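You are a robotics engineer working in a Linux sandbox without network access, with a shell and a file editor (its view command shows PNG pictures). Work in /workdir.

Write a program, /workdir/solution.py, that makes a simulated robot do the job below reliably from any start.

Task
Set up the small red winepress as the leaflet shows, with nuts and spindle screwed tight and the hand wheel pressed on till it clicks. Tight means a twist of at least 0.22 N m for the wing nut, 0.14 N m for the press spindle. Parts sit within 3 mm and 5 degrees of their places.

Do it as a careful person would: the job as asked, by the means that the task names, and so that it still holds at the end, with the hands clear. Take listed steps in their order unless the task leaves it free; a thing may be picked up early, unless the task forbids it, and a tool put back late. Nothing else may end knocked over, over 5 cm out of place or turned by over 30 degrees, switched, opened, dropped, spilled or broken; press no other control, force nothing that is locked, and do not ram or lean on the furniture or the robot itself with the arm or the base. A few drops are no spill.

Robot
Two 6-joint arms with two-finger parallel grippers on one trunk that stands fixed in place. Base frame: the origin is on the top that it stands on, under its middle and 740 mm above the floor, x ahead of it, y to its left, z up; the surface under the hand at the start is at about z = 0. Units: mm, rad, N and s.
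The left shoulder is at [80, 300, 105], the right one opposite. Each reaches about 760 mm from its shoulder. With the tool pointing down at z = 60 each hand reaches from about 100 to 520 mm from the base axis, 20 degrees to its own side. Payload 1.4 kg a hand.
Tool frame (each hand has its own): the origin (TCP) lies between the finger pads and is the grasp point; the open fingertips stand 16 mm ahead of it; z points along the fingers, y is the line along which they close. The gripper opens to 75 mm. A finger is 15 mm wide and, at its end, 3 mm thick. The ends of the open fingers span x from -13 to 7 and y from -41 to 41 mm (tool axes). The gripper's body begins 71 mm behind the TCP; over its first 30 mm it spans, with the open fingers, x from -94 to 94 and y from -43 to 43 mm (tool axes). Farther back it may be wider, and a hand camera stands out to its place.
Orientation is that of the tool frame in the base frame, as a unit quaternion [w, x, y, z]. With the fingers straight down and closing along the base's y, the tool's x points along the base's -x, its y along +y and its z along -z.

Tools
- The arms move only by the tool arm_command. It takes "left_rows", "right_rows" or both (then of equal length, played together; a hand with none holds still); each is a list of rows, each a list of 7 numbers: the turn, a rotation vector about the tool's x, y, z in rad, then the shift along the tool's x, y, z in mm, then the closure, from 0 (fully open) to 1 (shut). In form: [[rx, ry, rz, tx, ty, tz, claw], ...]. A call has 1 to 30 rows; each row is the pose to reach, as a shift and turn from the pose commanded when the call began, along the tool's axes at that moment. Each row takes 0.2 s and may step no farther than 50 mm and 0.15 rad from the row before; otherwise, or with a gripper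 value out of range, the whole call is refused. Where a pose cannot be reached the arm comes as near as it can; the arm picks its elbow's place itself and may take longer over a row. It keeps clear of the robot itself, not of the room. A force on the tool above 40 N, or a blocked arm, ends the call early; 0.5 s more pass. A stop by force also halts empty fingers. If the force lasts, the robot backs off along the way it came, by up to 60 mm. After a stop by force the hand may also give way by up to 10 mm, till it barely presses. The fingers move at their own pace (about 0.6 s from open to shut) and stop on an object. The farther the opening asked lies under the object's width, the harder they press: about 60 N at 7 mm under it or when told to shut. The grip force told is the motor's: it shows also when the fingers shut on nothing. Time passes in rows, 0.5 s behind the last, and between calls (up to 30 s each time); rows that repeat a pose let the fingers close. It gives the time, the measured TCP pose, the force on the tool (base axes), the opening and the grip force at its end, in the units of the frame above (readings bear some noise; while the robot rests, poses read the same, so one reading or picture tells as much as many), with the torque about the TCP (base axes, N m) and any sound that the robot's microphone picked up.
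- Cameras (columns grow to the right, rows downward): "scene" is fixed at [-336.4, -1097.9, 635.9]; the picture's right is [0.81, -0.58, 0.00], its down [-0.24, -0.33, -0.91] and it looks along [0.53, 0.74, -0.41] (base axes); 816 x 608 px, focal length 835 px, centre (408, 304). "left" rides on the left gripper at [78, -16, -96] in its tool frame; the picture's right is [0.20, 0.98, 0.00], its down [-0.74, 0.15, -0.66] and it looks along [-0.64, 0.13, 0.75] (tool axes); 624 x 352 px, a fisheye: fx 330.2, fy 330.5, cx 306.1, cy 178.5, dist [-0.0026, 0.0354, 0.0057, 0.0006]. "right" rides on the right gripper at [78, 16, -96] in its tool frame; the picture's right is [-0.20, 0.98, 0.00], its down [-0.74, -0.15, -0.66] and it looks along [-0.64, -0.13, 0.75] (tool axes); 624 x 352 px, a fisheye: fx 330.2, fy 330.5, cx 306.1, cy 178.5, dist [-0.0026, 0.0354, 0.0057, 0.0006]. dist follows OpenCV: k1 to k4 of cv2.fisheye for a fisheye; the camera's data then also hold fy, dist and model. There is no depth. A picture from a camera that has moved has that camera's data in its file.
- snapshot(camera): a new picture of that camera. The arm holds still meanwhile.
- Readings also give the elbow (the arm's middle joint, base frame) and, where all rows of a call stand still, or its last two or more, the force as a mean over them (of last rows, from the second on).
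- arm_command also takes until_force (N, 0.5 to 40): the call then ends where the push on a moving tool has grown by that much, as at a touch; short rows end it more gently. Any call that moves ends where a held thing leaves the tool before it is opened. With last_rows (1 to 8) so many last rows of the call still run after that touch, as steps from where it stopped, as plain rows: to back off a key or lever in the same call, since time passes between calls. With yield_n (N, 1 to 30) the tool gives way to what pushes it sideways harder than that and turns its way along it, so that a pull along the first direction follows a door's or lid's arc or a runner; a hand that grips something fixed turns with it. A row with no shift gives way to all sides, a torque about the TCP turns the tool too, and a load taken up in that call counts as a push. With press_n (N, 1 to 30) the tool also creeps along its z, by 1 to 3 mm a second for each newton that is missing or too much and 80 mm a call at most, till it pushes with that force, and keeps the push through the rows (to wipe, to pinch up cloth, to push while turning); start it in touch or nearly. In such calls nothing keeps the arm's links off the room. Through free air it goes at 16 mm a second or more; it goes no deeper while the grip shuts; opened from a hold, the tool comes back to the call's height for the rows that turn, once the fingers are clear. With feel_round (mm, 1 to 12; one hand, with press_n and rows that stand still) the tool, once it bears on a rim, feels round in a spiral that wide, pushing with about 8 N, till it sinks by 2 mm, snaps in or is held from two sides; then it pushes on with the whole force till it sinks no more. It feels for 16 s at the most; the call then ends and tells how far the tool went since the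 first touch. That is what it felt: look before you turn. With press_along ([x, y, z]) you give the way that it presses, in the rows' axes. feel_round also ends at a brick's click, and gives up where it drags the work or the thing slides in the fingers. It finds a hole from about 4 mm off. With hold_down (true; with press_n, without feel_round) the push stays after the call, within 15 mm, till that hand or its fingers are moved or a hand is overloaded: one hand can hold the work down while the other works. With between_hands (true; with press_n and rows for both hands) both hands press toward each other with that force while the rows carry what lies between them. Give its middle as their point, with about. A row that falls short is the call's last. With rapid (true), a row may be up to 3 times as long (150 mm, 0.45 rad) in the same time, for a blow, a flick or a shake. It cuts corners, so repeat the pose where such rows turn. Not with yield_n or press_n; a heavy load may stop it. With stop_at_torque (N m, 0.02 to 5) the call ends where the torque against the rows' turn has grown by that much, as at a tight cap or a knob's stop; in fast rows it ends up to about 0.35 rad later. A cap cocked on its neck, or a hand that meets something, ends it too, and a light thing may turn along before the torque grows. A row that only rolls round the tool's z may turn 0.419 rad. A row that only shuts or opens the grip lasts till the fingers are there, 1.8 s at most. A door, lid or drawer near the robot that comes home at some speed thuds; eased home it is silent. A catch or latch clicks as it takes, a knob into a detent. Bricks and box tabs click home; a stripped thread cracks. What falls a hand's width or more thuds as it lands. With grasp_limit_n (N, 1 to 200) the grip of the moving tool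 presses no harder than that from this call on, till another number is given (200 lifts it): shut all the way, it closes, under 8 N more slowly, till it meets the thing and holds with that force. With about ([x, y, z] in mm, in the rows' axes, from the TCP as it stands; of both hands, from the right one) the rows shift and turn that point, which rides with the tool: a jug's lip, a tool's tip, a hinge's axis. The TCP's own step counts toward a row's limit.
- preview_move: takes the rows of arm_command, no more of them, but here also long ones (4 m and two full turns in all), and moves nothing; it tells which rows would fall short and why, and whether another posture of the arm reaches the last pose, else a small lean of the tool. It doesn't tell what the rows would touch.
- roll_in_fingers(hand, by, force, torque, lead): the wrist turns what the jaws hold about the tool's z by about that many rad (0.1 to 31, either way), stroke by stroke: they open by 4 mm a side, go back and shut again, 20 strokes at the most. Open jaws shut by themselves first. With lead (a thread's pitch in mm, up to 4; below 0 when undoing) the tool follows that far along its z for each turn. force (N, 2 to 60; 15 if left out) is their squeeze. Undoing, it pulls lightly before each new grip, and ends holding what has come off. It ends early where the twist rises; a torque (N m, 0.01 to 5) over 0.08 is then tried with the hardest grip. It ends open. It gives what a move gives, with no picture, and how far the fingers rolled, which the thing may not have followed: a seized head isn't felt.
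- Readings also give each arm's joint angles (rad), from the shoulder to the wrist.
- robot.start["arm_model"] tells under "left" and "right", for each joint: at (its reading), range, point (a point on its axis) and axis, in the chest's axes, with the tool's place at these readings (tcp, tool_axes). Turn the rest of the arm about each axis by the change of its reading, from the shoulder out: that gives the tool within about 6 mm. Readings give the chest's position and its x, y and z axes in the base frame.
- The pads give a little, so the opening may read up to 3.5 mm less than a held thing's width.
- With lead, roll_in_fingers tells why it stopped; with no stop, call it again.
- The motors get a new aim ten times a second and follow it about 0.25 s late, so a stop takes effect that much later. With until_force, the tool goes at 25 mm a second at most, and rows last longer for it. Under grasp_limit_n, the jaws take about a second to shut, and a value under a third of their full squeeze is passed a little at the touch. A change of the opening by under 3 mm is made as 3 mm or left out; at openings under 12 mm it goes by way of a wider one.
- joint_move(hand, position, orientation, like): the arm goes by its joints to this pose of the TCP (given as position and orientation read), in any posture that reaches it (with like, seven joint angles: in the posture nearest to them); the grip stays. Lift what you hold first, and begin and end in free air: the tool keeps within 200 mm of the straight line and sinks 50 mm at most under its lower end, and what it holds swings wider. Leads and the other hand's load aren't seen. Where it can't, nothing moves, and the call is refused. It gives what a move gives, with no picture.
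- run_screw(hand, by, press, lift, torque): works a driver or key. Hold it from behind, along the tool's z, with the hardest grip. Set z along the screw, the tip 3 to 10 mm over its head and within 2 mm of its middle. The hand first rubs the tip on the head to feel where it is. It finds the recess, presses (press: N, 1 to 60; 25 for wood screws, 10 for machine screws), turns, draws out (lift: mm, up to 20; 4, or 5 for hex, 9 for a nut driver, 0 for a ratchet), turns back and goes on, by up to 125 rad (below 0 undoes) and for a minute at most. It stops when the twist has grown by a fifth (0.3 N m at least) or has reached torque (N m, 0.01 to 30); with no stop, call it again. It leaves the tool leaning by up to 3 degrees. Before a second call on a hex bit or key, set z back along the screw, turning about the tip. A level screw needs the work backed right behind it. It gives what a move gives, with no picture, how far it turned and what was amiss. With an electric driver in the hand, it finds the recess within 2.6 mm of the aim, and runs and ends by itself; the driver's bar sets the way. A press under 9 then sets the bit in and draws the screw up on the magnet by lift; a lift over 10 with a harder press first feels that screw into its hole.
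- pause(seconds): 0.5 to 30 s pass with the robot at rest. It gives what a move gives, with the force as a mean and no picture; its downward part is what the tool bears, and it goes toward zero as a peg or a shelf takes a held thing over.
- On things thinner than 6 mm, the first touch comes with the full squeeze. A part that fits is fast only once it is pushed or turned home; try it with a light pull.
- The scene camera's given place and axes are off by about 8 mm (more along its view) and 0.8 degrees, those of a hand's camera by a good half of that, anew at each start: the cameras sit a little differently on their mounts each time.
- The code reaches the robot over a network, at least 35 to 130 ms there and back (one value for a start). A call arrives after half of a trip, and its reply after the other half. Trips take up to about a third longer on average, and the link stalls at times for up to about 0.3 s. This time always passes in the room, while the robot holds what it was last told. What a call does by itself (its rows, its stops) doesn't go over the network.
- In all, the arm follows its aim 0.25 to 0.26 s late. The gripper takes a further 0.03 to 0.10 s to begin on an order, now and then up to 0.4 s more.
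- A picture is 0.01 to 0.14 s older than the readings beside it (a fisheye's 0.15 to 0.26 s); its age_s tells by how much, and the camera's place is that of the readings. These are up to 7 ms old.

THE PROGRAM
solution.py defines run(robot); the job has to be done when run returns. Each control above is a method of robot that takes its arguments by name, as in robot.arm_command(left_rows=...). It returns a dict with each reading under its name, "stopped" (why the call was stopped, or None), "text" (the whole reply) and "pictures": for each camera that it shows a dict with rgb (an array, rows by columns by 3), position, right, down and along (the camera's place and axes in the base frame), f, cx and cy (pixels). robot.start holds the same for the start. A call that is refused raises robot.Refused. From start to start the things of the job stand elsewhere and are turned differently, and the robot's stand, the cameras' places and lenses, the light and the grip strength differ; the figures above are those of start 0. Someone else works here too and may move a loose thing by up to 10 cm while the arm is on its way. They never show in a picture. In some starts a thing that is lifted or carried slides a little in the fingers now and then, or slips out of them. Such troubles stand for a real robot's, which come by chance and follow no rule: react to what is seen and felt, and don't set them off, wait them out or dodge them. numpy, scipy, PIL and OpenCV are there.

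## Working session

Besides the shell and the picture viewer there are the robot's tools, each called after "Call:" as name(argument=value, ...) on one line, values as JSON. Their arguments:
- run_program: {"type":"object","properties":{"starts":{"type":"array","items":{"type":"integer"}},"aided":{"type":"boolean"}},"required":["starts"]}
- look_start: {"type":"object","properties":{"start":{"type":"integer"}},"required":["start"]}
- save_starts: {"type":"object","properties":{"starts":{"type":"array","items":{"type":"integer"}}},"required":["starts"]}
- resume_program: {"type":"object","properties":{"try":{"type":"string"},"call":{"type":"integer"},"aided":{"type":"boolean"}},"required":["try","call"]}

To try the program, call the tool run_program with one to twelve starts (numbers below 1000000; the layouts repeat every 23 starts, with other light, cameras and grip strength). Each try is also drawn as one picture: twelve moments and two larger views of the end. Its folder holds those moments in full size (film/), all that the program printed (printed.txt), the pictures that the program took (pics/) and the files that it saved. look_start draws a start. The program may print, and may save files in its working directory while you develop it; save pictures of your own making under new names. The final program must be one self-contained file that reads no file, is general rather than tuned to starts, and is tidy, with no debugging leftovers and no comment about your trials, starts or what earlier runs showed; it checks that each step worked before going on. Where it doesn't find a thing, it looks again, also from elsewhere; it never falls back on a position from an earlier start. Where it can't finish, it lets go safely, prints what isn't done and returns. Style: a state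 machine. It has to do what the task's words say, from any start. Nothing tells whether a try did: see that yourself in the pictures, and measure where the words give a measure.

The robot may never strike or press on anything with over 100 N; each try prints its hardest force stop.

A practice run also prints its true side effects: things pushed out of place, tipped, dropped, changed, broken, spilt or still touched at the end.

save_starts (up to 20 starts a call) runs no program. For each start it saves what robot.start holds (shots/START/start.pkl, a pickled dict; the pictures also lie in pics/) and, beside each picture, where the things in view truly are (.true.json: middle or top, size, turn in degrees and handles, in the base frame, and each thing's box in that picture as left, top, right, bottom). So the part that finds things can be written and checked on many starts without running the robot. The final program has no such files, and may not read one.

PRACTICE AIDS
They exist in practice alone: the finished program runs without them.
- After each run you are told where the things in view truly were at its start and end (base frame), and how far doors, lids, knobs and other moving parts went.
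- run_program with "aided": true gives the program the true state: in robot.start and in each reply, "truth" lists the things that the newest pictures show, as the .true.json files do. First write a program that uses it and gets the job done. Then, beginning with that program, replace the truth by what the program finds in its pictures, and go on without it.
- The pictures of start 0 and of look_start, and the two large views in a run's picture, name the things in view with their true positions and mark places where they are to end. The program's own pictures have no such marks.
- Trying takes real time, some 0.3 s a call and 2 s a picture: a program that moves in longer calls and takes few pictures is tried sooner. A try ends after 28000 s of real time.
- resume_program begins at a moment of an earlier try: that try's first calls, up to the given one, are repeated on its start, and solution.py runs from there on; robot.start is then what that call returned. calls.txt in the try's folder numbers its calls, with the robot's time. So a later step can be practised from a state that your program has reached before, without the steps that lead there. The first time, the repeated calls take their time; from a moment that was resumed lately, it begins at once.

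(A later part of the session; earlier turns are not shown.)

```bash
cd /workdir && wc -l src/*.py && cat src/10_geometry.py src/20_shapes.py
```

```text
   162 src/10_geometry.py
   242 src/20_shapes.py
   155 src/30_belief.py
   234 src/40_vision.py
   242 src/50_search.py
   168 src/60_arm.py
   212 src/70_scene.py
   138 src/75_paths.py
   116 src/78_parts.py
   212 src/80_plans.py
   285 src/85_hands.py
   222 src/90_job.py
  2388 total
import enum
import functools
import itertools
import types

import cv2
import numpy as np
from scipy.sparse.csgraph import dijkstra
from scipy.spatial.transform import Rotation

# ---------------------------------------------------------------------------
# Rigid motions (4 x 4 matrices in mm; most functions also take stacks of them)
# ---------------------------------------------------------------------------

UP = np.array([0.0, 0.0, 1.0])
DEG = np.pi / 180
inv = np.linalg.inv


def norm(v):
    return np.linalg.norm(v, axis=-1)


def unit(v):
    return v / (norm(v)[..., None] + 1e-12)


def shift(x=0.0, y=0.0, z=0.0):
    x, y, z = np.broadcast_arrays(x, y, z)
    T = np.tile(np.eye(4), x.shape + (1, 1))
    T[..., 0, 3], T[..., 1, 3], T[..., 2, 3] = x, y, z
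    return T


def turn(axis, angle):
    angle = np.asarray(angle, float)
    i, j = (axis + 1) % 3, (axis + 2) % 3
    T = np.tile(np.eye(4), angle.shape + (1, 1))
    T[..., i, i] = T[..., j, j] = np.cos(angle)
    T[..., j, i], T[..., i, j] = np.sin(angle), -np.sin(angle)
    return T


def motion(v):
    """The motion of a six-vector: shift, then rotation vector."""
    v = np.asarray(v, float)
    T = shift(v[..., 0], v[..., 1], v[..., 2])
    R = Rotation.from_rotvec(np.array(v[..., 3:]).reshape(-1, 3)).as_matrix()
    T[..., :3, :3] = R.reshape(v.shape[:-1] + (3, 3))
    return T


def six_vector(T):
    w = Rotation.from_matrix(T[..., :3, :3].reshape(-1, 3, 3)).as_rotvec()
    return np.concatenate([T[..., :3, 3], w.reshape(T.shape[:-2] + (3,))], -1)


def apply(T, points):
    points = np.asarray(points)
    origin = T[..., None, :3, 3] if points.ndim > 1 else T[..., :3, 3]
    return points @ np.swapaxes(T[..., :3, :3], -1, -2) + origin


def adjoint(T):
    """Carries a small motion (a six-vector) from T's frame into its parent's."""
    R = T[:3, :3]
    return np.block([[R, np.cross(T[:3, 3], R.T).T], [np.zeros((3, 3)), R]])


def about(point, T):
    """The motion T, carried out about a point."""
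    return shift(*point) @ T @ shift(*-np.asarray(point, float))


def between(A, B, part):
    """Poses on the straight way from A to B."""
    return A @ motion(np.multiply.outer(part, six_vector(inv(A) @ B)))


def heading(v):
    return np.arctan2(v[..., 1], v[..., 0])


def angle_between(a, b):
    return np.arccos(np.clip((unit(a) * unit(b)).sum(-1), -1, 1))


def wrap(angle, period=2 * np.pi):
    return (angle + period / 2) % period - period / 2


def lattice(*axes):
    return np.stack(np.meshgrid(*axes, indexing="ij"), -1).reshape(-1, len(axes))


def span(reach, step):
    n = int(round(reach / step))
    return np.arange(-n, n + 1) * float(step)


# ---------------------------------------------------------------------------
# Kinematics. `side` is +1 for the left arm and -1 for the right one.
# ---------------------------------------------------------------------------

JOINT_AXIS = (2, 1, 1, 1, 0, 2)
JOINT_LOW = np.array([-2.5, -1.535, 0.36, -1.535, -1.45, -2.059])
JOINT_HIGH = np.array([2.5, 2.059, 3.054, 1.535, 1.45, 2.059])
TCP_OFFSET = np.array([44.0, 0.0, 166.3])
LINK_MASSES = ((1, (0, 0, 132), 1.4), (2, (-55, 0, 125), 1.0), (3, (0, 0, 50), 0.45),
               (4, (0, 0, 0), 0.4), (5, (10, 0, 70), 0.8))


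def links(q, side):
    """The frames of the six joints and of the tool."""
    q = np.asarray(q, float)
    steps = ((60, 300 * side, 0), (20, 0, 105), (0, 0, 264), (-60, 0, 245), (0, 0, 74), (0, 0, 0))
    frames, T = [], np.eye(4)
    for j, step in enumerate(steps):
        T = T @ shift(*step) @ turn(JOINT_AXIS[j], q[..., j])
        frames.append(T)
    return frames + [T @ shift(*TCP_OFFSET)]


def forward(q, side):
    return links(q, side)[-1]


def inverse(T, side):
    """Joint angles for a tool pose; out of reach, they break the elbow's limit."""
    R = T[..., :3, :3]
    wrist = T[..., :3, 3] - R @ TCP_OFFSET - [60, 300 * side, 105]
    q1 = heading(wrist)
    A = turn(2, -q1)[..., :3, :3] @ R
    q5 = -np.arcsin(np.clip(A[..., 1, 2], -1, 1))
    q6 = np.arctan2(A[..., 1, 0], A[..., 1, 1])
    pitch = np.arctan2(A[..., 0, 2], A[..., 2, 2])
    r = norm(wrist[..., :2]) - 20 - 74 * np.sin(pitch)
    z = wrist[..., 2] - 74 * np.cos(pitch)
    upper, fore = 264.0, np.hypot(245, 60)
    bend = np.arccos(np.clip((r * r + z * z - upper ** 2 - fore ** 2) / (2 * upper * fore), -1, 1))
    q2 = np.arctan2(r, z) - np.arctan2(fore * np.sin(bend), upper + fore * np.cos(bend))
    q3 = bend + np.arctan2(60, 245)
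    return np.stack([q1, q2, q3, wrap(pitch - q2 - q3), q5, q6], -1)


def joint_room(q):
    return np.minimum(q - JOINT_LOW, JOINT_HIGH - q).min(-1)


def jacobian(frames, point):
    """Rows per joint: the speed of a point on the tool, and the rate of turning."""
    axes = np.stack([frames[j][..., :3, JOINT_AXIS[j]] for j in range(6)], -2)
    levers = np.stack([point - frames[j][..., :3, 3] for j in range(6)], -2)
    return np.concatenate([np.cross(axes, levers), axes], -1)


def gravity_torque(q):
    frames, torque = links(q, 0), np.zeros(np.shape(q))
    for link, centre, mass in LINK_MASSES:
        rise = jacobian(frames, apply(frames[link], centre))[..., :link + 1, 2]
        torque[..., :link + 1] -= 9.81e-3 * mass * rise
    return torque
# ---------------------------------------------------------------------------
# Shapes of the parts and of the gripper
# ---------------------------------------------------------------------------

def polygon(radius, z, corners, at=(0, 0)):
    """A level regular polygon. Up to eight corners, the radius is that of its flats."""
    a = (np.arange(corners) + 0.5) * 2 * np.pi / corners
    r = radius / np.cos(np.pi / corners) if corners <= 8 else radius
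    return np.c_[at[0] + r * np.cos(a), at[1] + r * np.sin(a), np.full(corners, float(z))]


def rectangle(a, b, z, at=(0, 0)):
    return np.array([(a, b, z), (-a, b, z), (-a, -b, z), (a, -b, z)], float) + [*at, 0]


class Shape:
    """A rigid body: triangles that hide things, edges that show, solids to keep clear of."""

    def __init__(self):
        self.triangles = np.zeros((0, 3, 3))
        self.ends = np.zeros((0, 2, 3))
        self.normals = np.zeros((0, 2, 3))
        self.sharp = np.zeros(0, bool)
        self.solids = []

    def middle(self):
        return (self.ends.min((0, 1)) + self.ends.max((0, 1))) / 2

    def radius(self):
        return norm(self.ends - self.middle).max()

    def skin(self):
        """Points spread evenly over the surface."""
        a, b, c = np.swapaxes(self.triangles, 0, 1)
        areas = np.cumsum(norm(np.cross(b - a, c - a)))
        faces = np.searchsorted(areas, (np.arange(150) + 0.5) / 150 * areas[-1])
        return np.einsum("pk,pkd->pd", np.random.default_rng(0).dirichlet([1, 1, 1], 150), self.triangles[faces])

    def add_edges(self, a, b, n1, n2, sharp):
        self.ends = np.r_[self.ends, np.stack([a, b], 1)]
        self.normals = np.r_[self.normals, np.stack([n1 + 0 * a, n2 + 0 * a], 1)]
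        self.sharp = np.r_[self.sharp, sharp | np.zeros(len(a), bool)]

    def loft(self, rings, closed=False, T=np.eye(4), unseen=()):
        """Skins a stack of rings; the last joins the first if closed, else both get a lid."""
        rings = apply(T, np.array(rings, float))
        if closed:
            low, high = rings, np.roll(rings, -1, 0)
        else:
            first, last = (0 * ring + ring.mean(0) for ring in rings[[0, -1]])
            low, high = np.r_[[first], rings], np.r_[rings, [last]]
        low_next, high_next = np.roll(low, -1, 1), np.roll(high, -1, 1)
        normals = unit(np.cross(high_next - low, high - low_next))
        faces = np.r_[np.stack([low, low_next, high_next], 2), np.stack([low, high_next, high], 2)]
        faces = faces.reshape(-1, 3, 3)
        areas = norm(np.cross(faces[:, 1] - faces[:, 0], faces[:, 2] - faces[:, 0]))
        self.triangles = np.r_[self.triangles, faces[areas > 1e-6]]
        for k, ring in enumerate(rings):
            n1, n2 = normals[[k - 1, k] if closed else [k, k + 1]]
            if k not in unseen:
                self.add_edges(ring, np.roll(ring, -1, 0), n1, n2, (n1 * n2).sum(1) < 0.85)
        for a, b, n1 in zip(low, high, normals):
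            n2 = np.roll(n1, 1, 0)
            if np.ptp(n1, axis=0).max() > 0.05:
                self.add_edges(a, b, n1, n2, (n1 * n2).sum(1) < 0.85)
        return self

    def lathe(self, profile, corners=24, at=(0, 0), closed=False, unseen=()):
        self.loft([polygon(r, z, corners, at) for r, z in profile], closed, unseen=unseen)
        return self

    def box(self, a, b, z0, z1, at=(0, 0), T=np.eye(4)):
        self.loft([rectangle(a, b, z0, at), rectangle(a, b, z1, at)], T=T)
        return self.brick(a, b, z0, z1, at, T)

    def mark(self, ring, T=np.eye(4)):
        """A line on a face that looks up, such as the rim of a hole."""
        ring = apply(T, ring)
        self.add_edges(ring, np.roll(ring, -1, 0), T[:3, 2], T[:3, 2], True)
        return self

    def brick(self, a, b, z0, z1, at=(0, 0), T=np.eye(4)):
        self.solids.append((inv(T @ shift(*at, (z0 + z1) / 2)), np.array([a, b, (z1 - z0) / 2]), None))
        return self

    def tube(self, r0, r1, z0, z1, at=(0, 0)):
        r0 = r0 or -r1
        half = np.array([r1 - r0, z1 - z0]) / 2
        self.solids.append((inv(shift(*at, (z0 + z1) / 2)), half, (r0 + r1) / 2))
        return self

    def distance(self, points):
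        """Signed distance of points, in the shape's frame, from its solids."""
        nearest = np.inf
        for into, half, radius in self.solids:
            p = points @ into[:3, :3].T + into[:3, 3]
            if radius is not None:
                p = np.stack([np.hypot(p[..., 0], p[..., 1]) - radius, p[..., 2]], -1)
            out = np.abs(p) - half
            nearest = np.minimum(nearest, norm(np.maximum(out, 0)) + np.minimum(out.max(-1), 0))
        return nearest


POST_Y, SHOULDER_Z, STUD_TOP = 90.0, 166.3, 192.0
TRAY_FLOOR, PLATE_TOP, BOARD_TOP, WEB_TOP = 56.0, 60.0, 6.0, 9.0
BEAKER_SPOT, SPOT_TOP = (-90.0, -90.0), 7.0
SLOT_RADIUS, RING_HEIGHT, STAVE_LENGTH = 47.4, 22.0, 90.0
HOOP_SKIRT, YOKE_HEIGHT, PLUNGER_HEIGHT, PARCEL_HEIGHT = 13.0, 14.0, 66.0, 36.0
SHANK_LENGTH, HEX_TOP, PEG_TOP = 48.1, 64.2, 78.0
LEAFLET_LEAN = turn(1, -60 * DEG)
RACK_PLACES = [shift(x, y, 6.0) for x in (-64.5, -21.5, 21.5, 64.5) for y in (-29.25, 29.25)]


def make_press():
    press = Shape().lathe([(78, 52), (78, 66), (74, 66), (74, TRAY_FLOOR)], 48)
    press.lathe([(37.4, TRAY_FLOOR), (37.4, PLATE_TOP)], 8)
    press.tube(0, 78, 0, TRAY_FLOOR).tube(74, 78, 52, 66).box(15, 103, 33, 48)
    for y in (-POST_Y, POST_Y):
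        press.lathe([(7.4, 48), (7.4, SHOULDER_Z), (4, SHOULDER_Z), (4, STUD_TOP)], 20, (0, y))
        press.tube(0, 7.4, 48, SHOULDER_Z, (0, y)).tube(0, 4, SHOULDER_Z, STUD_TOP, (0, y))
    press.box(15, 8.6, 51, 63, (93, 0), turn(2, -135 * DEG))
    press.box(96.6, 115.6, 0, BOARD_TOP, (-27, -8))
    for radius in (28.5, 30.5):
        press.mark(polygon(radius, BOARD_TOP, 32, BEAKER_SPOT))
    return press


def make_ring():
    ring = Shape().lathe([(56.6, 0), (56.6, RING_HEIGHT), (38, RING_HEIGHT), (38, 0)], 8, closed=True)
    for k in range(8):
        ring.mark(rectangle(6.3, 13.3, RING_HEIGHT, (SLOT_RADIUS, 0)), turn(2, k * np.pi / 4))
    return ring.tube(39, 59, 0, RING_HEIGHT)


def make_hoop():
    profile = [(57.9, 0), (57.9, 17), (42.9, 17), (42.9, HOOP_SKIRT), (54.5, HOOP_SKIRT), (54.5, 0)]
    return Shape().lathe(profile, 8, closed=True, unseen=(3, 4, 5)).tube(44, 60, 0, 17)


def make_yoke():
    yoke = Shape().box(104.7, 13.9, 0, YOKE_HEIGHT).mark(polygon(7.9, YOKE_HEIGHT, 16))
    for x in (-POST_Y, POST_Y):
        yoke.mark(polygon(4.9, YOKE_HEIGHT, 16, (x, 0)))
    return yoke


def make_nut():
    nut = Shape().lathe([(8.4, 0), (8.4, 11.1), (4.2, 11.1), (4.2, 0)], 20, closed=True)
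    wing = np.array([(7.3, 3), (18.8, 8.4), (18.8, 21.8), (12, 21.8), (7.3, 11.6)])
    for angle in (0, np.pi):
        faces = [np.c_[wing, np.full(5, side)] for side in (-1.8, 1.8)]
        nut.loft(faces, T=turn(2, angle) @ turn(0, np.pi / 2))
    return nut.tube(0, 8.4, 0, 11.1).brick(18.8, 1.8, 7, 21.8)


def make_spindle():
    spindle = Shape().lathe([(6.9, 0), (6.9, SHANK_LENGTH)], 20).tube(0, 7, 0, PEG_TOP)
    spindle.lathe([(13, SHANK_LENGTH), (13, HEX_TOP)], 6).tube(0, 14, SHANK_LENGTH, HEX_TOP)
    return spindle.lathe([(4, HEX_TOP), (4, PEG_TOP - 1)], 20)


def make_wheel():
    profile = [(29, 2), (29, 12), (25, 14), (23, WEB_TOP), (11, WEB_TOP), (9, 14), (5.3, 14), (5.3, 0)]
    return Shape().lathe(profile, 32, closed=True, unseen=(7,)).tube(0, 29, 0, 13)


def make_rack(stave_places=()):
    rack = Shape().box(85.9, 54, 0, 25.7)
    for place in stave_places:
        rack.box(6, 13, 20, STAVE_LENGTH, T=place)
    return rack


SHAPES = {
    "press": make_press(),
    "ring": make_ring(),
    "hoop": make_hoop(),
    "yoke": make_yoke(),
    "nut": make_nut(),
    "spindle": make_spindle(),
    "wheel": make_wheel(),
    "stave": Shape().loft([rectangle(3.6, 10.6, 0), rectangle(6, 13, 2.4), rectangle(6, 13, STAVE_LENGTH)])
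                    .brick(6, 13, 0, STAVE_LENGTH),
    "beaker": Shape().lathe([(25.5, 0), (27.1, 40), (24, 40), (22, 4)], 32, unseen=(3,)).tube(0, 26.5, 0, 40),
    "parcel": Shape().lathe([(25.4, 0), (29.1, 7.6), (29.2, 28.4), (25.4, PARCEL_HEIGHT)])
                     .tube(0, 29, 0, PARCEL_HEIGHT),
    "plunger": Shape().lathe([(36.8, 0), (36.8, 10.3), (13.9, 10.3), (13.9, PLUNGER_HEIGHT)], 32)
                      .tube(0, 36.8, 0, 10.3).tube(0, 13.9, 0, PLUNGER_HEIGHT),
    "block": Shape().box(26.8, 26.8, 0, 34).mark(polygon(8, 34, 16)),
    "rack": make_rack(),
    "leaflet": Shape().box(168, 211, -3, 0, (168, 0), LEAFLET_LEAN).brick(168, 211, -40, 0, (168, 0), LEAFLET_LEAN),
}

FINGER_SECTIONS = ((-71, -65, -8, 4.5, 25), (-60, -65, 7, 5, 25), (-51, -64.8, 6.5, 3.35, 24.4),
                   (-10.5, -28.8, 6.5, 0.8, 7.6), (16, -5.1, 6.5, -0.1, 2.9))


def make_finger(side, sections, grown=0.0):
    """Sections along the tool's z give the finger's back, front, inner and outer faces."""
    rings = np.array([[(front + grown, outer + grown, z), (0.6 * back if z < 16 else back, outer + grown, z),
                       (back - grown, inner - grown, z), (front + grown, inner - grown, z)]
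                      for z, back, front, inner, outer in sections], float) * [1, side, 1]
    rings[-1, :, 2] += grown
    return Shape().loft(rings[:, ::side], unseen=(0,))


FINGERS = {side: make_finger(side, FINGER_SECTIONS[2:]) for side in (1, -1)}
THICK_FINGERS = {side: make_finger(side, FINGER_SECTIONS, 1.5) for side in (1, -1)}
GRIPPER_BODY = Shape().box(45, 70, -100, -62, (-36, 0))


def gripper_triangles(opening):
    fingers = [THICK_FINGERS[side].triangles + [0, side * opening / 2, 0] for side in (1, -1)]
    return np.concatenate([GRIPPER_BODY.triangles, *fingers])


def make_finger_balls():
    """Balls (x, y, z, radius) on the faces of the finger on the +y side, with the gripper shut."""
    sections = np.array(FINGER_SECTIONS)
    balls = []
    for z in (16, 10, 3, -4, -11, -20, -30, -40, -51, -61, -70):
        _, _, front, inner, outer = (np.interp(z, sections[:, 0], column) for column in sections.T)
        back = np.interp(z, (-68, -10.5, 16), (-94, -28.8, -5))
        for x in np.linspace(back, front, int((front - back) / 11) + 2):
            balls += [(x, y, z, max(0, -z) / 30) for y in (inner, outer)]
    return np.array(balls)


FINGER_BALLS = make_finger_balls()
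HAND_BALLS = np.array([(x, y, -80, 17) for x in (-76, -44, -12) for y in (-30, 0, 30)]
                      + [(-44, 0, z, 38) for z in (-110, -140, -170)] + [(20, 0, -118, 14), (50, 0, -108, 14)])
CAMERA_BALL = np.array([82, -16, -101, 23])
LINK_BALLS = {1: np.array([(0, 0, z, 48) for z in (130, 200, 264)]),
              2: np.array([(-30, 0, 25, 48)] + [(-60, 0, z, 36) for z in (70, 115, 160, 205)]),
              3: np.array([(0, 0, 0, 48), (-30, 0, 40, 42), (-58, 0, 74, 42)])}
UPPER_ARM = Shape().tube(0, 57, -40, 280)
STAND = Shape().tube(0, 52, 0, 800)
for base_y in (-300, 300):
    STAND.tube(0, 58, 0, 150, (60, base_y)).brick(38, 102, 0, 10, (50, base_y))
```

```bash
cd /workdir && cat src/30_belief.py src/60_arm.py
```

```text
# ---------------------------------------------------------------------------
# What is known about the arms and the things: one Gaussian over a tree of frames
# ---------------------------------------------------------------------------

class Unknown:
    """A pose or a list of numbers that the belief estimates."""

    def __init__(self, value, at):
        self.value, self.at = value, at


class Belief:
    def __init__(self):
        self.unknowns = []
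        self.cov = np.zeros((0, 0))

    def add(self, value, spread):
        size = len(self.cov)
        self.unknowns.append(Unknown(value, slice(size, size + len(spread))))
        self.cov = np.pad(self.cov, (0, len(spread)))
        self.reset(self.unknowns[-1], value, spread)
        return self.unknowns[-1]

    def drop_after(self, count):
        del self.unknowns[count:]
        size = self.unknowns[-1].at.stop
        self.cov = self.cov[:size, :size]

    def reset(self, unknown, value, spread):
        unknown.value = value
        self.cov[unknown.at] = self.cov[:, unknown.at] = 0
        self.loosen(unknown, spread)

    def loosen(self, unknown, spread):
        """Adds doubt: standard deviations, or a matrix whose columns are independent errors."""
        root = np.diag(spread) if np.ndim(spread) == 1 else spread
        self.cov[unknown.at, unknown.at] += root @ root.T

    def fade(self, unknown, kept, spread):
        """Lets a list of numbers drift back toward zero with the given spread."""
        unknown.value = unknown.value * kept
        self.cov[unknown.at] *= kept
        self.cov[:, unknown.at] *= kept
        self.loosen(unknown, np.sqrt(1 - kept ** 2) * spread)

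    def save(self):
        return [unknown.value for unknown in self.unknowns], self.cov.copy()

    def restore(self, saved):
        for unknown, value in zip(self.unknowns, saved[0]):
            unknown.value = value
        self.cov = saved[1].copy()

    def update(self, rounds):
        """Iterated Kalman update. Each round lists (Jacobian, information, gradient) terms."""
        before, size = self.save()[0], len(self.cov)
        change, cov = np.zeros(size), self.cov
        for terms in rounds:
            information, gradient = np.zeros((size, size)), np.zeros(size)
            for G, H, g in terms:
                used = np.flatnonzero(G.any(0))
                information[np.ix_(used, used)] += G[:, used].T @ H @ G[:, used]
                gradient += g @ G
            cov = np.linalg.solve(np.eye(size) + self.cov @ information, self.cov)
            change = cov @ (gradient + information @ change)
            for unknown, value in zip(self.unknowns, before):
                step = change[unknown.at]
                unknown.value = value + step if value.ndim == 1 else value @ motion(step)
        self.cov = (cov + cov.T) / 2


class Frame:
    """A frame whose pose in its parent frame is estimated."""

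    def __init__(self, belief, parent, local):
        self.belief, self.parent, self.local = belief, parent, local

    @property
    def pose(self):
        return self.parent.pose @ self.local.value if self.parent else self.local.value

    def jacobian(self):
        """How the frame moves in the world with each number of the belief."""
        G = self.parent.jacobian() if self.parent else np.zeros((6, len(self.belief.cov)))
        G[:, self.local.at] += adjoint(self.pose)
        return G

    def relative(self, other):
        """This frame as the other sees it, and the Jacobian of that in its own axes."""
        pose = self.pose
        return inv(other.pose) @ pose, adjoint(inv(pose)) @ (self.jacobian() - other.jacobian())


class Tool(Frame):
    """The true tool frame: joint readings plus their offsets, flex under gravity and slack."""

    def __init__(self, base, side, errors, slack, q):
        super().__init__(base.belief, base, None)
        self.side, self.errors, self.slack, self.q = side, errors, slack, q

    def joint_error(self, q):
        offset, flex = self.errors.value.reshape(2, 6)
        return offset + flex * gravity_torque(q) + self.slack.value

    def frames(self, q):
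        return self.parent.pose @ np.array(links(q + self.joint_error(q), self.side))

    def pose_at(self, q):
        return self.parent.pose @ forward(q + self.joint_error(q), self.side)

    def joints_for(self, pose):
        """The joint readings at which the tool truly has this pose."""
        true = inverse(inv(self.parent.pose) @ pose, self.side)
        return true - self.joint_error(true - self.joint_error(true))

    @property
    def pose(self):
        return self.pose_at(self.q)

    def jacobian(self):
        columns = jacobian(self.frames(self.q), np.zeros(3)).T
        G = self.parent.jacobian()
        G[:, self.errors.at] = np.c_[columns, columns * gravity_torque(self.q)]
        G[:, self.slack.at] = columns
        return G


class Thing(Frame):
    """A part, lying on the table, seated on another part or held by a tool."""

    def __init__(self, belief, kind):
        super().__init__(belief, None, belief.add(np.eye(4), np.zeros(6)))
        self.kind, self.shape = kind, SHAPES[kind]
        self.found = self.seated = False
        self.missed_at = []

    @property
    def known(self):
        return self.found and getattr(self.parent, "known", True)

    @property
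    def middle(self):
        return apply(self.pose, self.shape.middle)

    def errors(self, spread, frame):
        """Errors along and about a frame's axes (else the world's, through the middle) in the thing's own."""
        return adjoint(inv(self.pose) @ (shift(*self.middle) if frame is None else frame)) * spread

    def put(self, pose, spread, parent=None, frame=None):
        self.parent, self.found = parent, True
        self.local.value = inv(parent.pose) @ pose if parent else pose
        self.belief.reset(self.local, self.local.value, self.errors(spread, frame))

    def loosen(self, spread, frame=None):
        self.belief.loosen(self.local, self.errors(spread, frame))
# ---------------------------------------------------------------------------
# Driving a soft arm with friction
# ---------------------------------------------------------------------------

FULL_OPENING = 75.0
STIFFNESS = np.array([80.0, 80.0, 80.0, 10.0, 10.0, 10.0]) * 1000
SLACK = np.array([0.12, 0.12, 0.15, 0.2, 0.2, 0.2]) * DEG
READING_NOISE = np.full(6, 0.03 * DEG)
MOUNTS = {1: motion([78, -16, -96, -0.599, -0.488, 1.304]), -1: motion([78, 16, -96, -0.516, -0.633, 1.690])}
NO_PUSH = np.zeros(6)


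class Trouble(Exception):
    """Something didn't go as it should; the state machine decides what follows."""


def paced(path, speeds):
    """Rows along a joint path, at about the given mm a row for each leg, eased at both ends."""
    poses = forward(path, 0)
    steps = six_vector(inv(poses[:-1]) @ poses[1:])
    times = np.r_[0, np.cumsum(np.maximum(norm(steps[:, :3]), 330 * norm(steps[:, 3:])) / speeds + 1e-6)]
    rows = int(times[-1]) + 4
    rates = np.minimum(1, np.minimum(np.arange(1, rows + 1) / 2, np.arange(rows, 0, -1) ** 1.5 / 8))
    at = times[-1] * np.cumsum(rates) / rates.sum()
    return np.stack([np.interp(at, times, joint) for joint in path.T], 1)


def within_limits(q, margin):
    return np.clip(q, JOINT_LOW + margin, JOINT_HIGH - margin)


class Friction:
    """Learns how far each joint's aim has to lead the joint: friction, sag and the load's weight."""

    def __init__(self):
        self.belief = Belief()
        band, growth = np.array([0.22, 0.3, 0.3, 0.4, 0.4, 0.3]), np.array([0, 0.1, 0.07, 0.1, 0.1, 0.1])
        self.model = self.belief.add(np.r_[band, growth, np.zeros(12)] * DEG,
                                     np.repeat([0.12, 0.04, 0.15, 0.06], 6) * DEG)
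        self.weight = self.belief.add(np.zeros(1), [0.0])

    def terms(self, q, direction):
        load = gravity_torque(q)
        factors = np.stack([direction, direction * np.abs(load), np.ones_like(q), load], -2)
        frames = links(q, 0)
        lift = jacobian(frames, frames[-1][..., :3, 3])[..., 2] / STIFFNESS
        return np.concatenate([factors[..., k, None, :] * np.eye(6) for k in range(4)] + [lift[..., None]], -1)

    def lead(self, q, direction):
        return self.terms(q, direction + 0 * q) @ np.r_[self.model.value, self.weight.value]

    def learn(self, q, direction, lead):
        weight = np.diag(np.where(np.abs(direction) > 0.99, 1 / (0.2 * DEG) ** 2, 1 / (0.7 * DEG) ** 2))
        surprise = np.clip(lead - self.lead(q, direction), -3 * DEG, 3 * DEG)
        self.belief.loosen(self.model, np.repeat([0.01, 0, 0.04, 0], 6) * DEG)
        self.belief.update([[(self.terms(q, direction), weight, weight @ surprise)]])

    def expect_load(self, spread):
        self.belief.reset(self.weight, np.zeros(1), [spread])


class Arm:
    def __init__(self, robot, belief, hand):
        self.robot, self.belief, self.hand = robot, belief, hand
        self.side = 1 if hand == "left" else -1
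        base = Frame(belief, None, belief.add(np.eye(4), [8, 8, 8, 0.03, 0.03, 0.03]))
        flex, flex_spread = np.array([[0, 0.7, 0.95, 7, 13, 13], [0.1, 0.4, 0.4, 2, 3, 4]]) / 1000
        errors = belief.add(np.r_[np.zeros(6), flex], np.r_[np.full(6, 0.035), flex_spread])
        self.tool = Tool(base, self.side, errors, belief.add(np.zeros(6), SLACK), self.joints(robot.start))
        self.eye = Frame(belief, self.tool, belief.add(MOUNTS[self.side], [3, 3, 5, 0.006, 0.006, 0.006]))
        self.friction, self.wood = Friction(), np.zeros(3)
        self.reply, self.held, self.claw = robot.start, None, 0.0
        self.forget_aim()

    q = property(lambda self: self.tool.q)
    pose = property(lambda self: self.tool.pose)
    opening = property(lambda self: self.reply[self.hand + "_opening"])
    twist = property(lambda self: self.reply[self.hand + "_ft_torque"][2])
    base = property(lambda self: np.array([60.0, 300.0 * self.side, 0.0]))

    def joints(self, reply):
        q = np.array(reply[self.hand + "_joint angles"], float)[[0, 1, 3, 4, 5, 6]]
        return (q - [0, 0, 0, 0, np.pi / 2, 0]) * [-self.side, 1, 1, 1, -self.side, -self.side]

    def read(self, reply):
        q = self.joints(reply)
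        self.belief.fade(self.tool.slack, np.exp(-norm(q - self.q) / 1.5), SLACK)
        self.belief.loosen(self.tool.slack, READING_NOISE)
        self.reply, self.tool.q = reply, q

    def forget_aim(self):
        """Rows count from the commanded pose; after a stop that is only known roughly."""
        self.aim, self.aim_known, self.direction = self.q, False, np.zeros(6)

    def fix_aim(self):
        """In free air, a joint move makes the commanded pose known again."""
        if self.aim_known:
            return
        aim = within_limits(self.aim, 0.02)
        pose = forward(aim, self.side)
        x, y, z, w = Rotation.from_matrix(pose[:3, :3]).as_quat().tolist()
        try:
            self.read(self.robot.joint_move(hand=self.hand, position=pose[:3, 3].tolist(), orientation=[w, x, y, z]))
            self.aim, self.aim_known = aim, True
        except self.robot.Refused:
            pass

    def send(self, aims, **options):
        """Plays joint aims as rows, split where a step or a call would be too long."""
        aims = np.r_[[self.aim], within_limits(aims, 0.005)]
        poses = forward(aims, self.side)
        steps = six_vector(inv(poses[:-1]) @ poses[1:])
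        parts = np.maximum(norm(steps[:, :3]) / 46, norm(steps[:, 3:]) / 0.14).astype(int) + 1
        aims = np.concatenate([np.linspace(a, b, n + 1)[1:] for a, b, n in zip(aims, aims[1:], parts)])
        for chunk in np.array_split(aims, -(-len(aims) // 30)):
            steps = six_vector(inv(forward(self.aim, self.side)) @ forward(chunk, self.side))
            rows = np.c_[steps[:, 3:], steps[:, :3], np.full(len(steps), self.claw)].tolist()
            try:
                reply = self.robot.arm_command(**{self.hand + "_rows": rows}, **options)
            except self.robot.Refused as refusal:
                raise Trouble(f"a move of the {self.hand} arm was refused: {refusal}")
            self.read(reply)
            self.aim = chunk[-1]
            if reply["stopped"] or any("out of reach" in key for key in reply):
                self.forget_aim()
                raise Trouble(f"the {self.hand} arm stopped short: {reply['stopped'] or 'out of reach'}")

    def lead_for(self, rows, push=NO_PUSH, point=None):
        """The aims that take the joints along the rows while the tool exerts `push` at `point`."""
        directions, last = [], self.q
        for q in rows:
            self.direction = np.clip(self.direction + (q - last) / (0.08 * DEG), -1, 1)
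            directions.append(self.direction)
            last = q
        frames = self.tool.frames(rows)
        at = frames[-1][:, :3, 3] if point is None else apply(frames[-1], point)
        torque = np.einsum("rjk,rk->rj", jacobian(frames, at), push + np.zeros((len(rows), 6)))
        return rows + self.friction.lead(rows, np.array(directions)) + torque / STIFFNESS

    def follow(self, path, speed=32, free=True):
        """Runs along a joint path. In free air the arm has to arrive, and its lag is learnt from."""
        rows, aim_known = paced(np.r_[[self.q], path], speed), self.aim_known
        self.send(self.lead_for(np.r_[rows, rows[-1:]]))
        if free and norm((self.tool.pose_at(within_limits(rows[-1], 0.01)) - self.pose)[:3, 3]) > 24 - 10 * aim_known:
            raise Trouble(f"the {self.hand} arm is held back")
        if free:
            self.friction.learn(self.q, self.direction, self.aim - self.q)

    def straight(self, pose, start=None):
        """The joint path on which the tool goes straight to a pose."""
        return self.tool.joints_for(between(self.pose if start is None else start, pose, np.linspace(0, 1, 13)[1:]))

    def relax(self):
        """Takes the strain off the joints, so that the tool stays where it is and pushes nothing."""
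        self.direction = np.zeros(6)
        self.send(np.linspace(self.aim, self.q + self.friction.lead(self.q, self.direction), 3)[1:])

    def grip(self, opening, force=200):
        self.claw = float(np.clip(1 - opening / FULL_OPENING, 0, 1))
        self.send([self.aim] * 2, grasp_limit_n=force)

    def still_picture(self):
        """A picture that keeps its camera's place when the arm moves on."""
        return self.snapshot(types.SimpleNamespace(pose=self.eye.pose, local=self.eye.local))

    def snapshot(self, eye=None):
        data = self.robot.snapshot(camera=self.hand)["pictures"][self.hand]
        return Picture(data, eye or self.eye, self.opening, self.wood)
```

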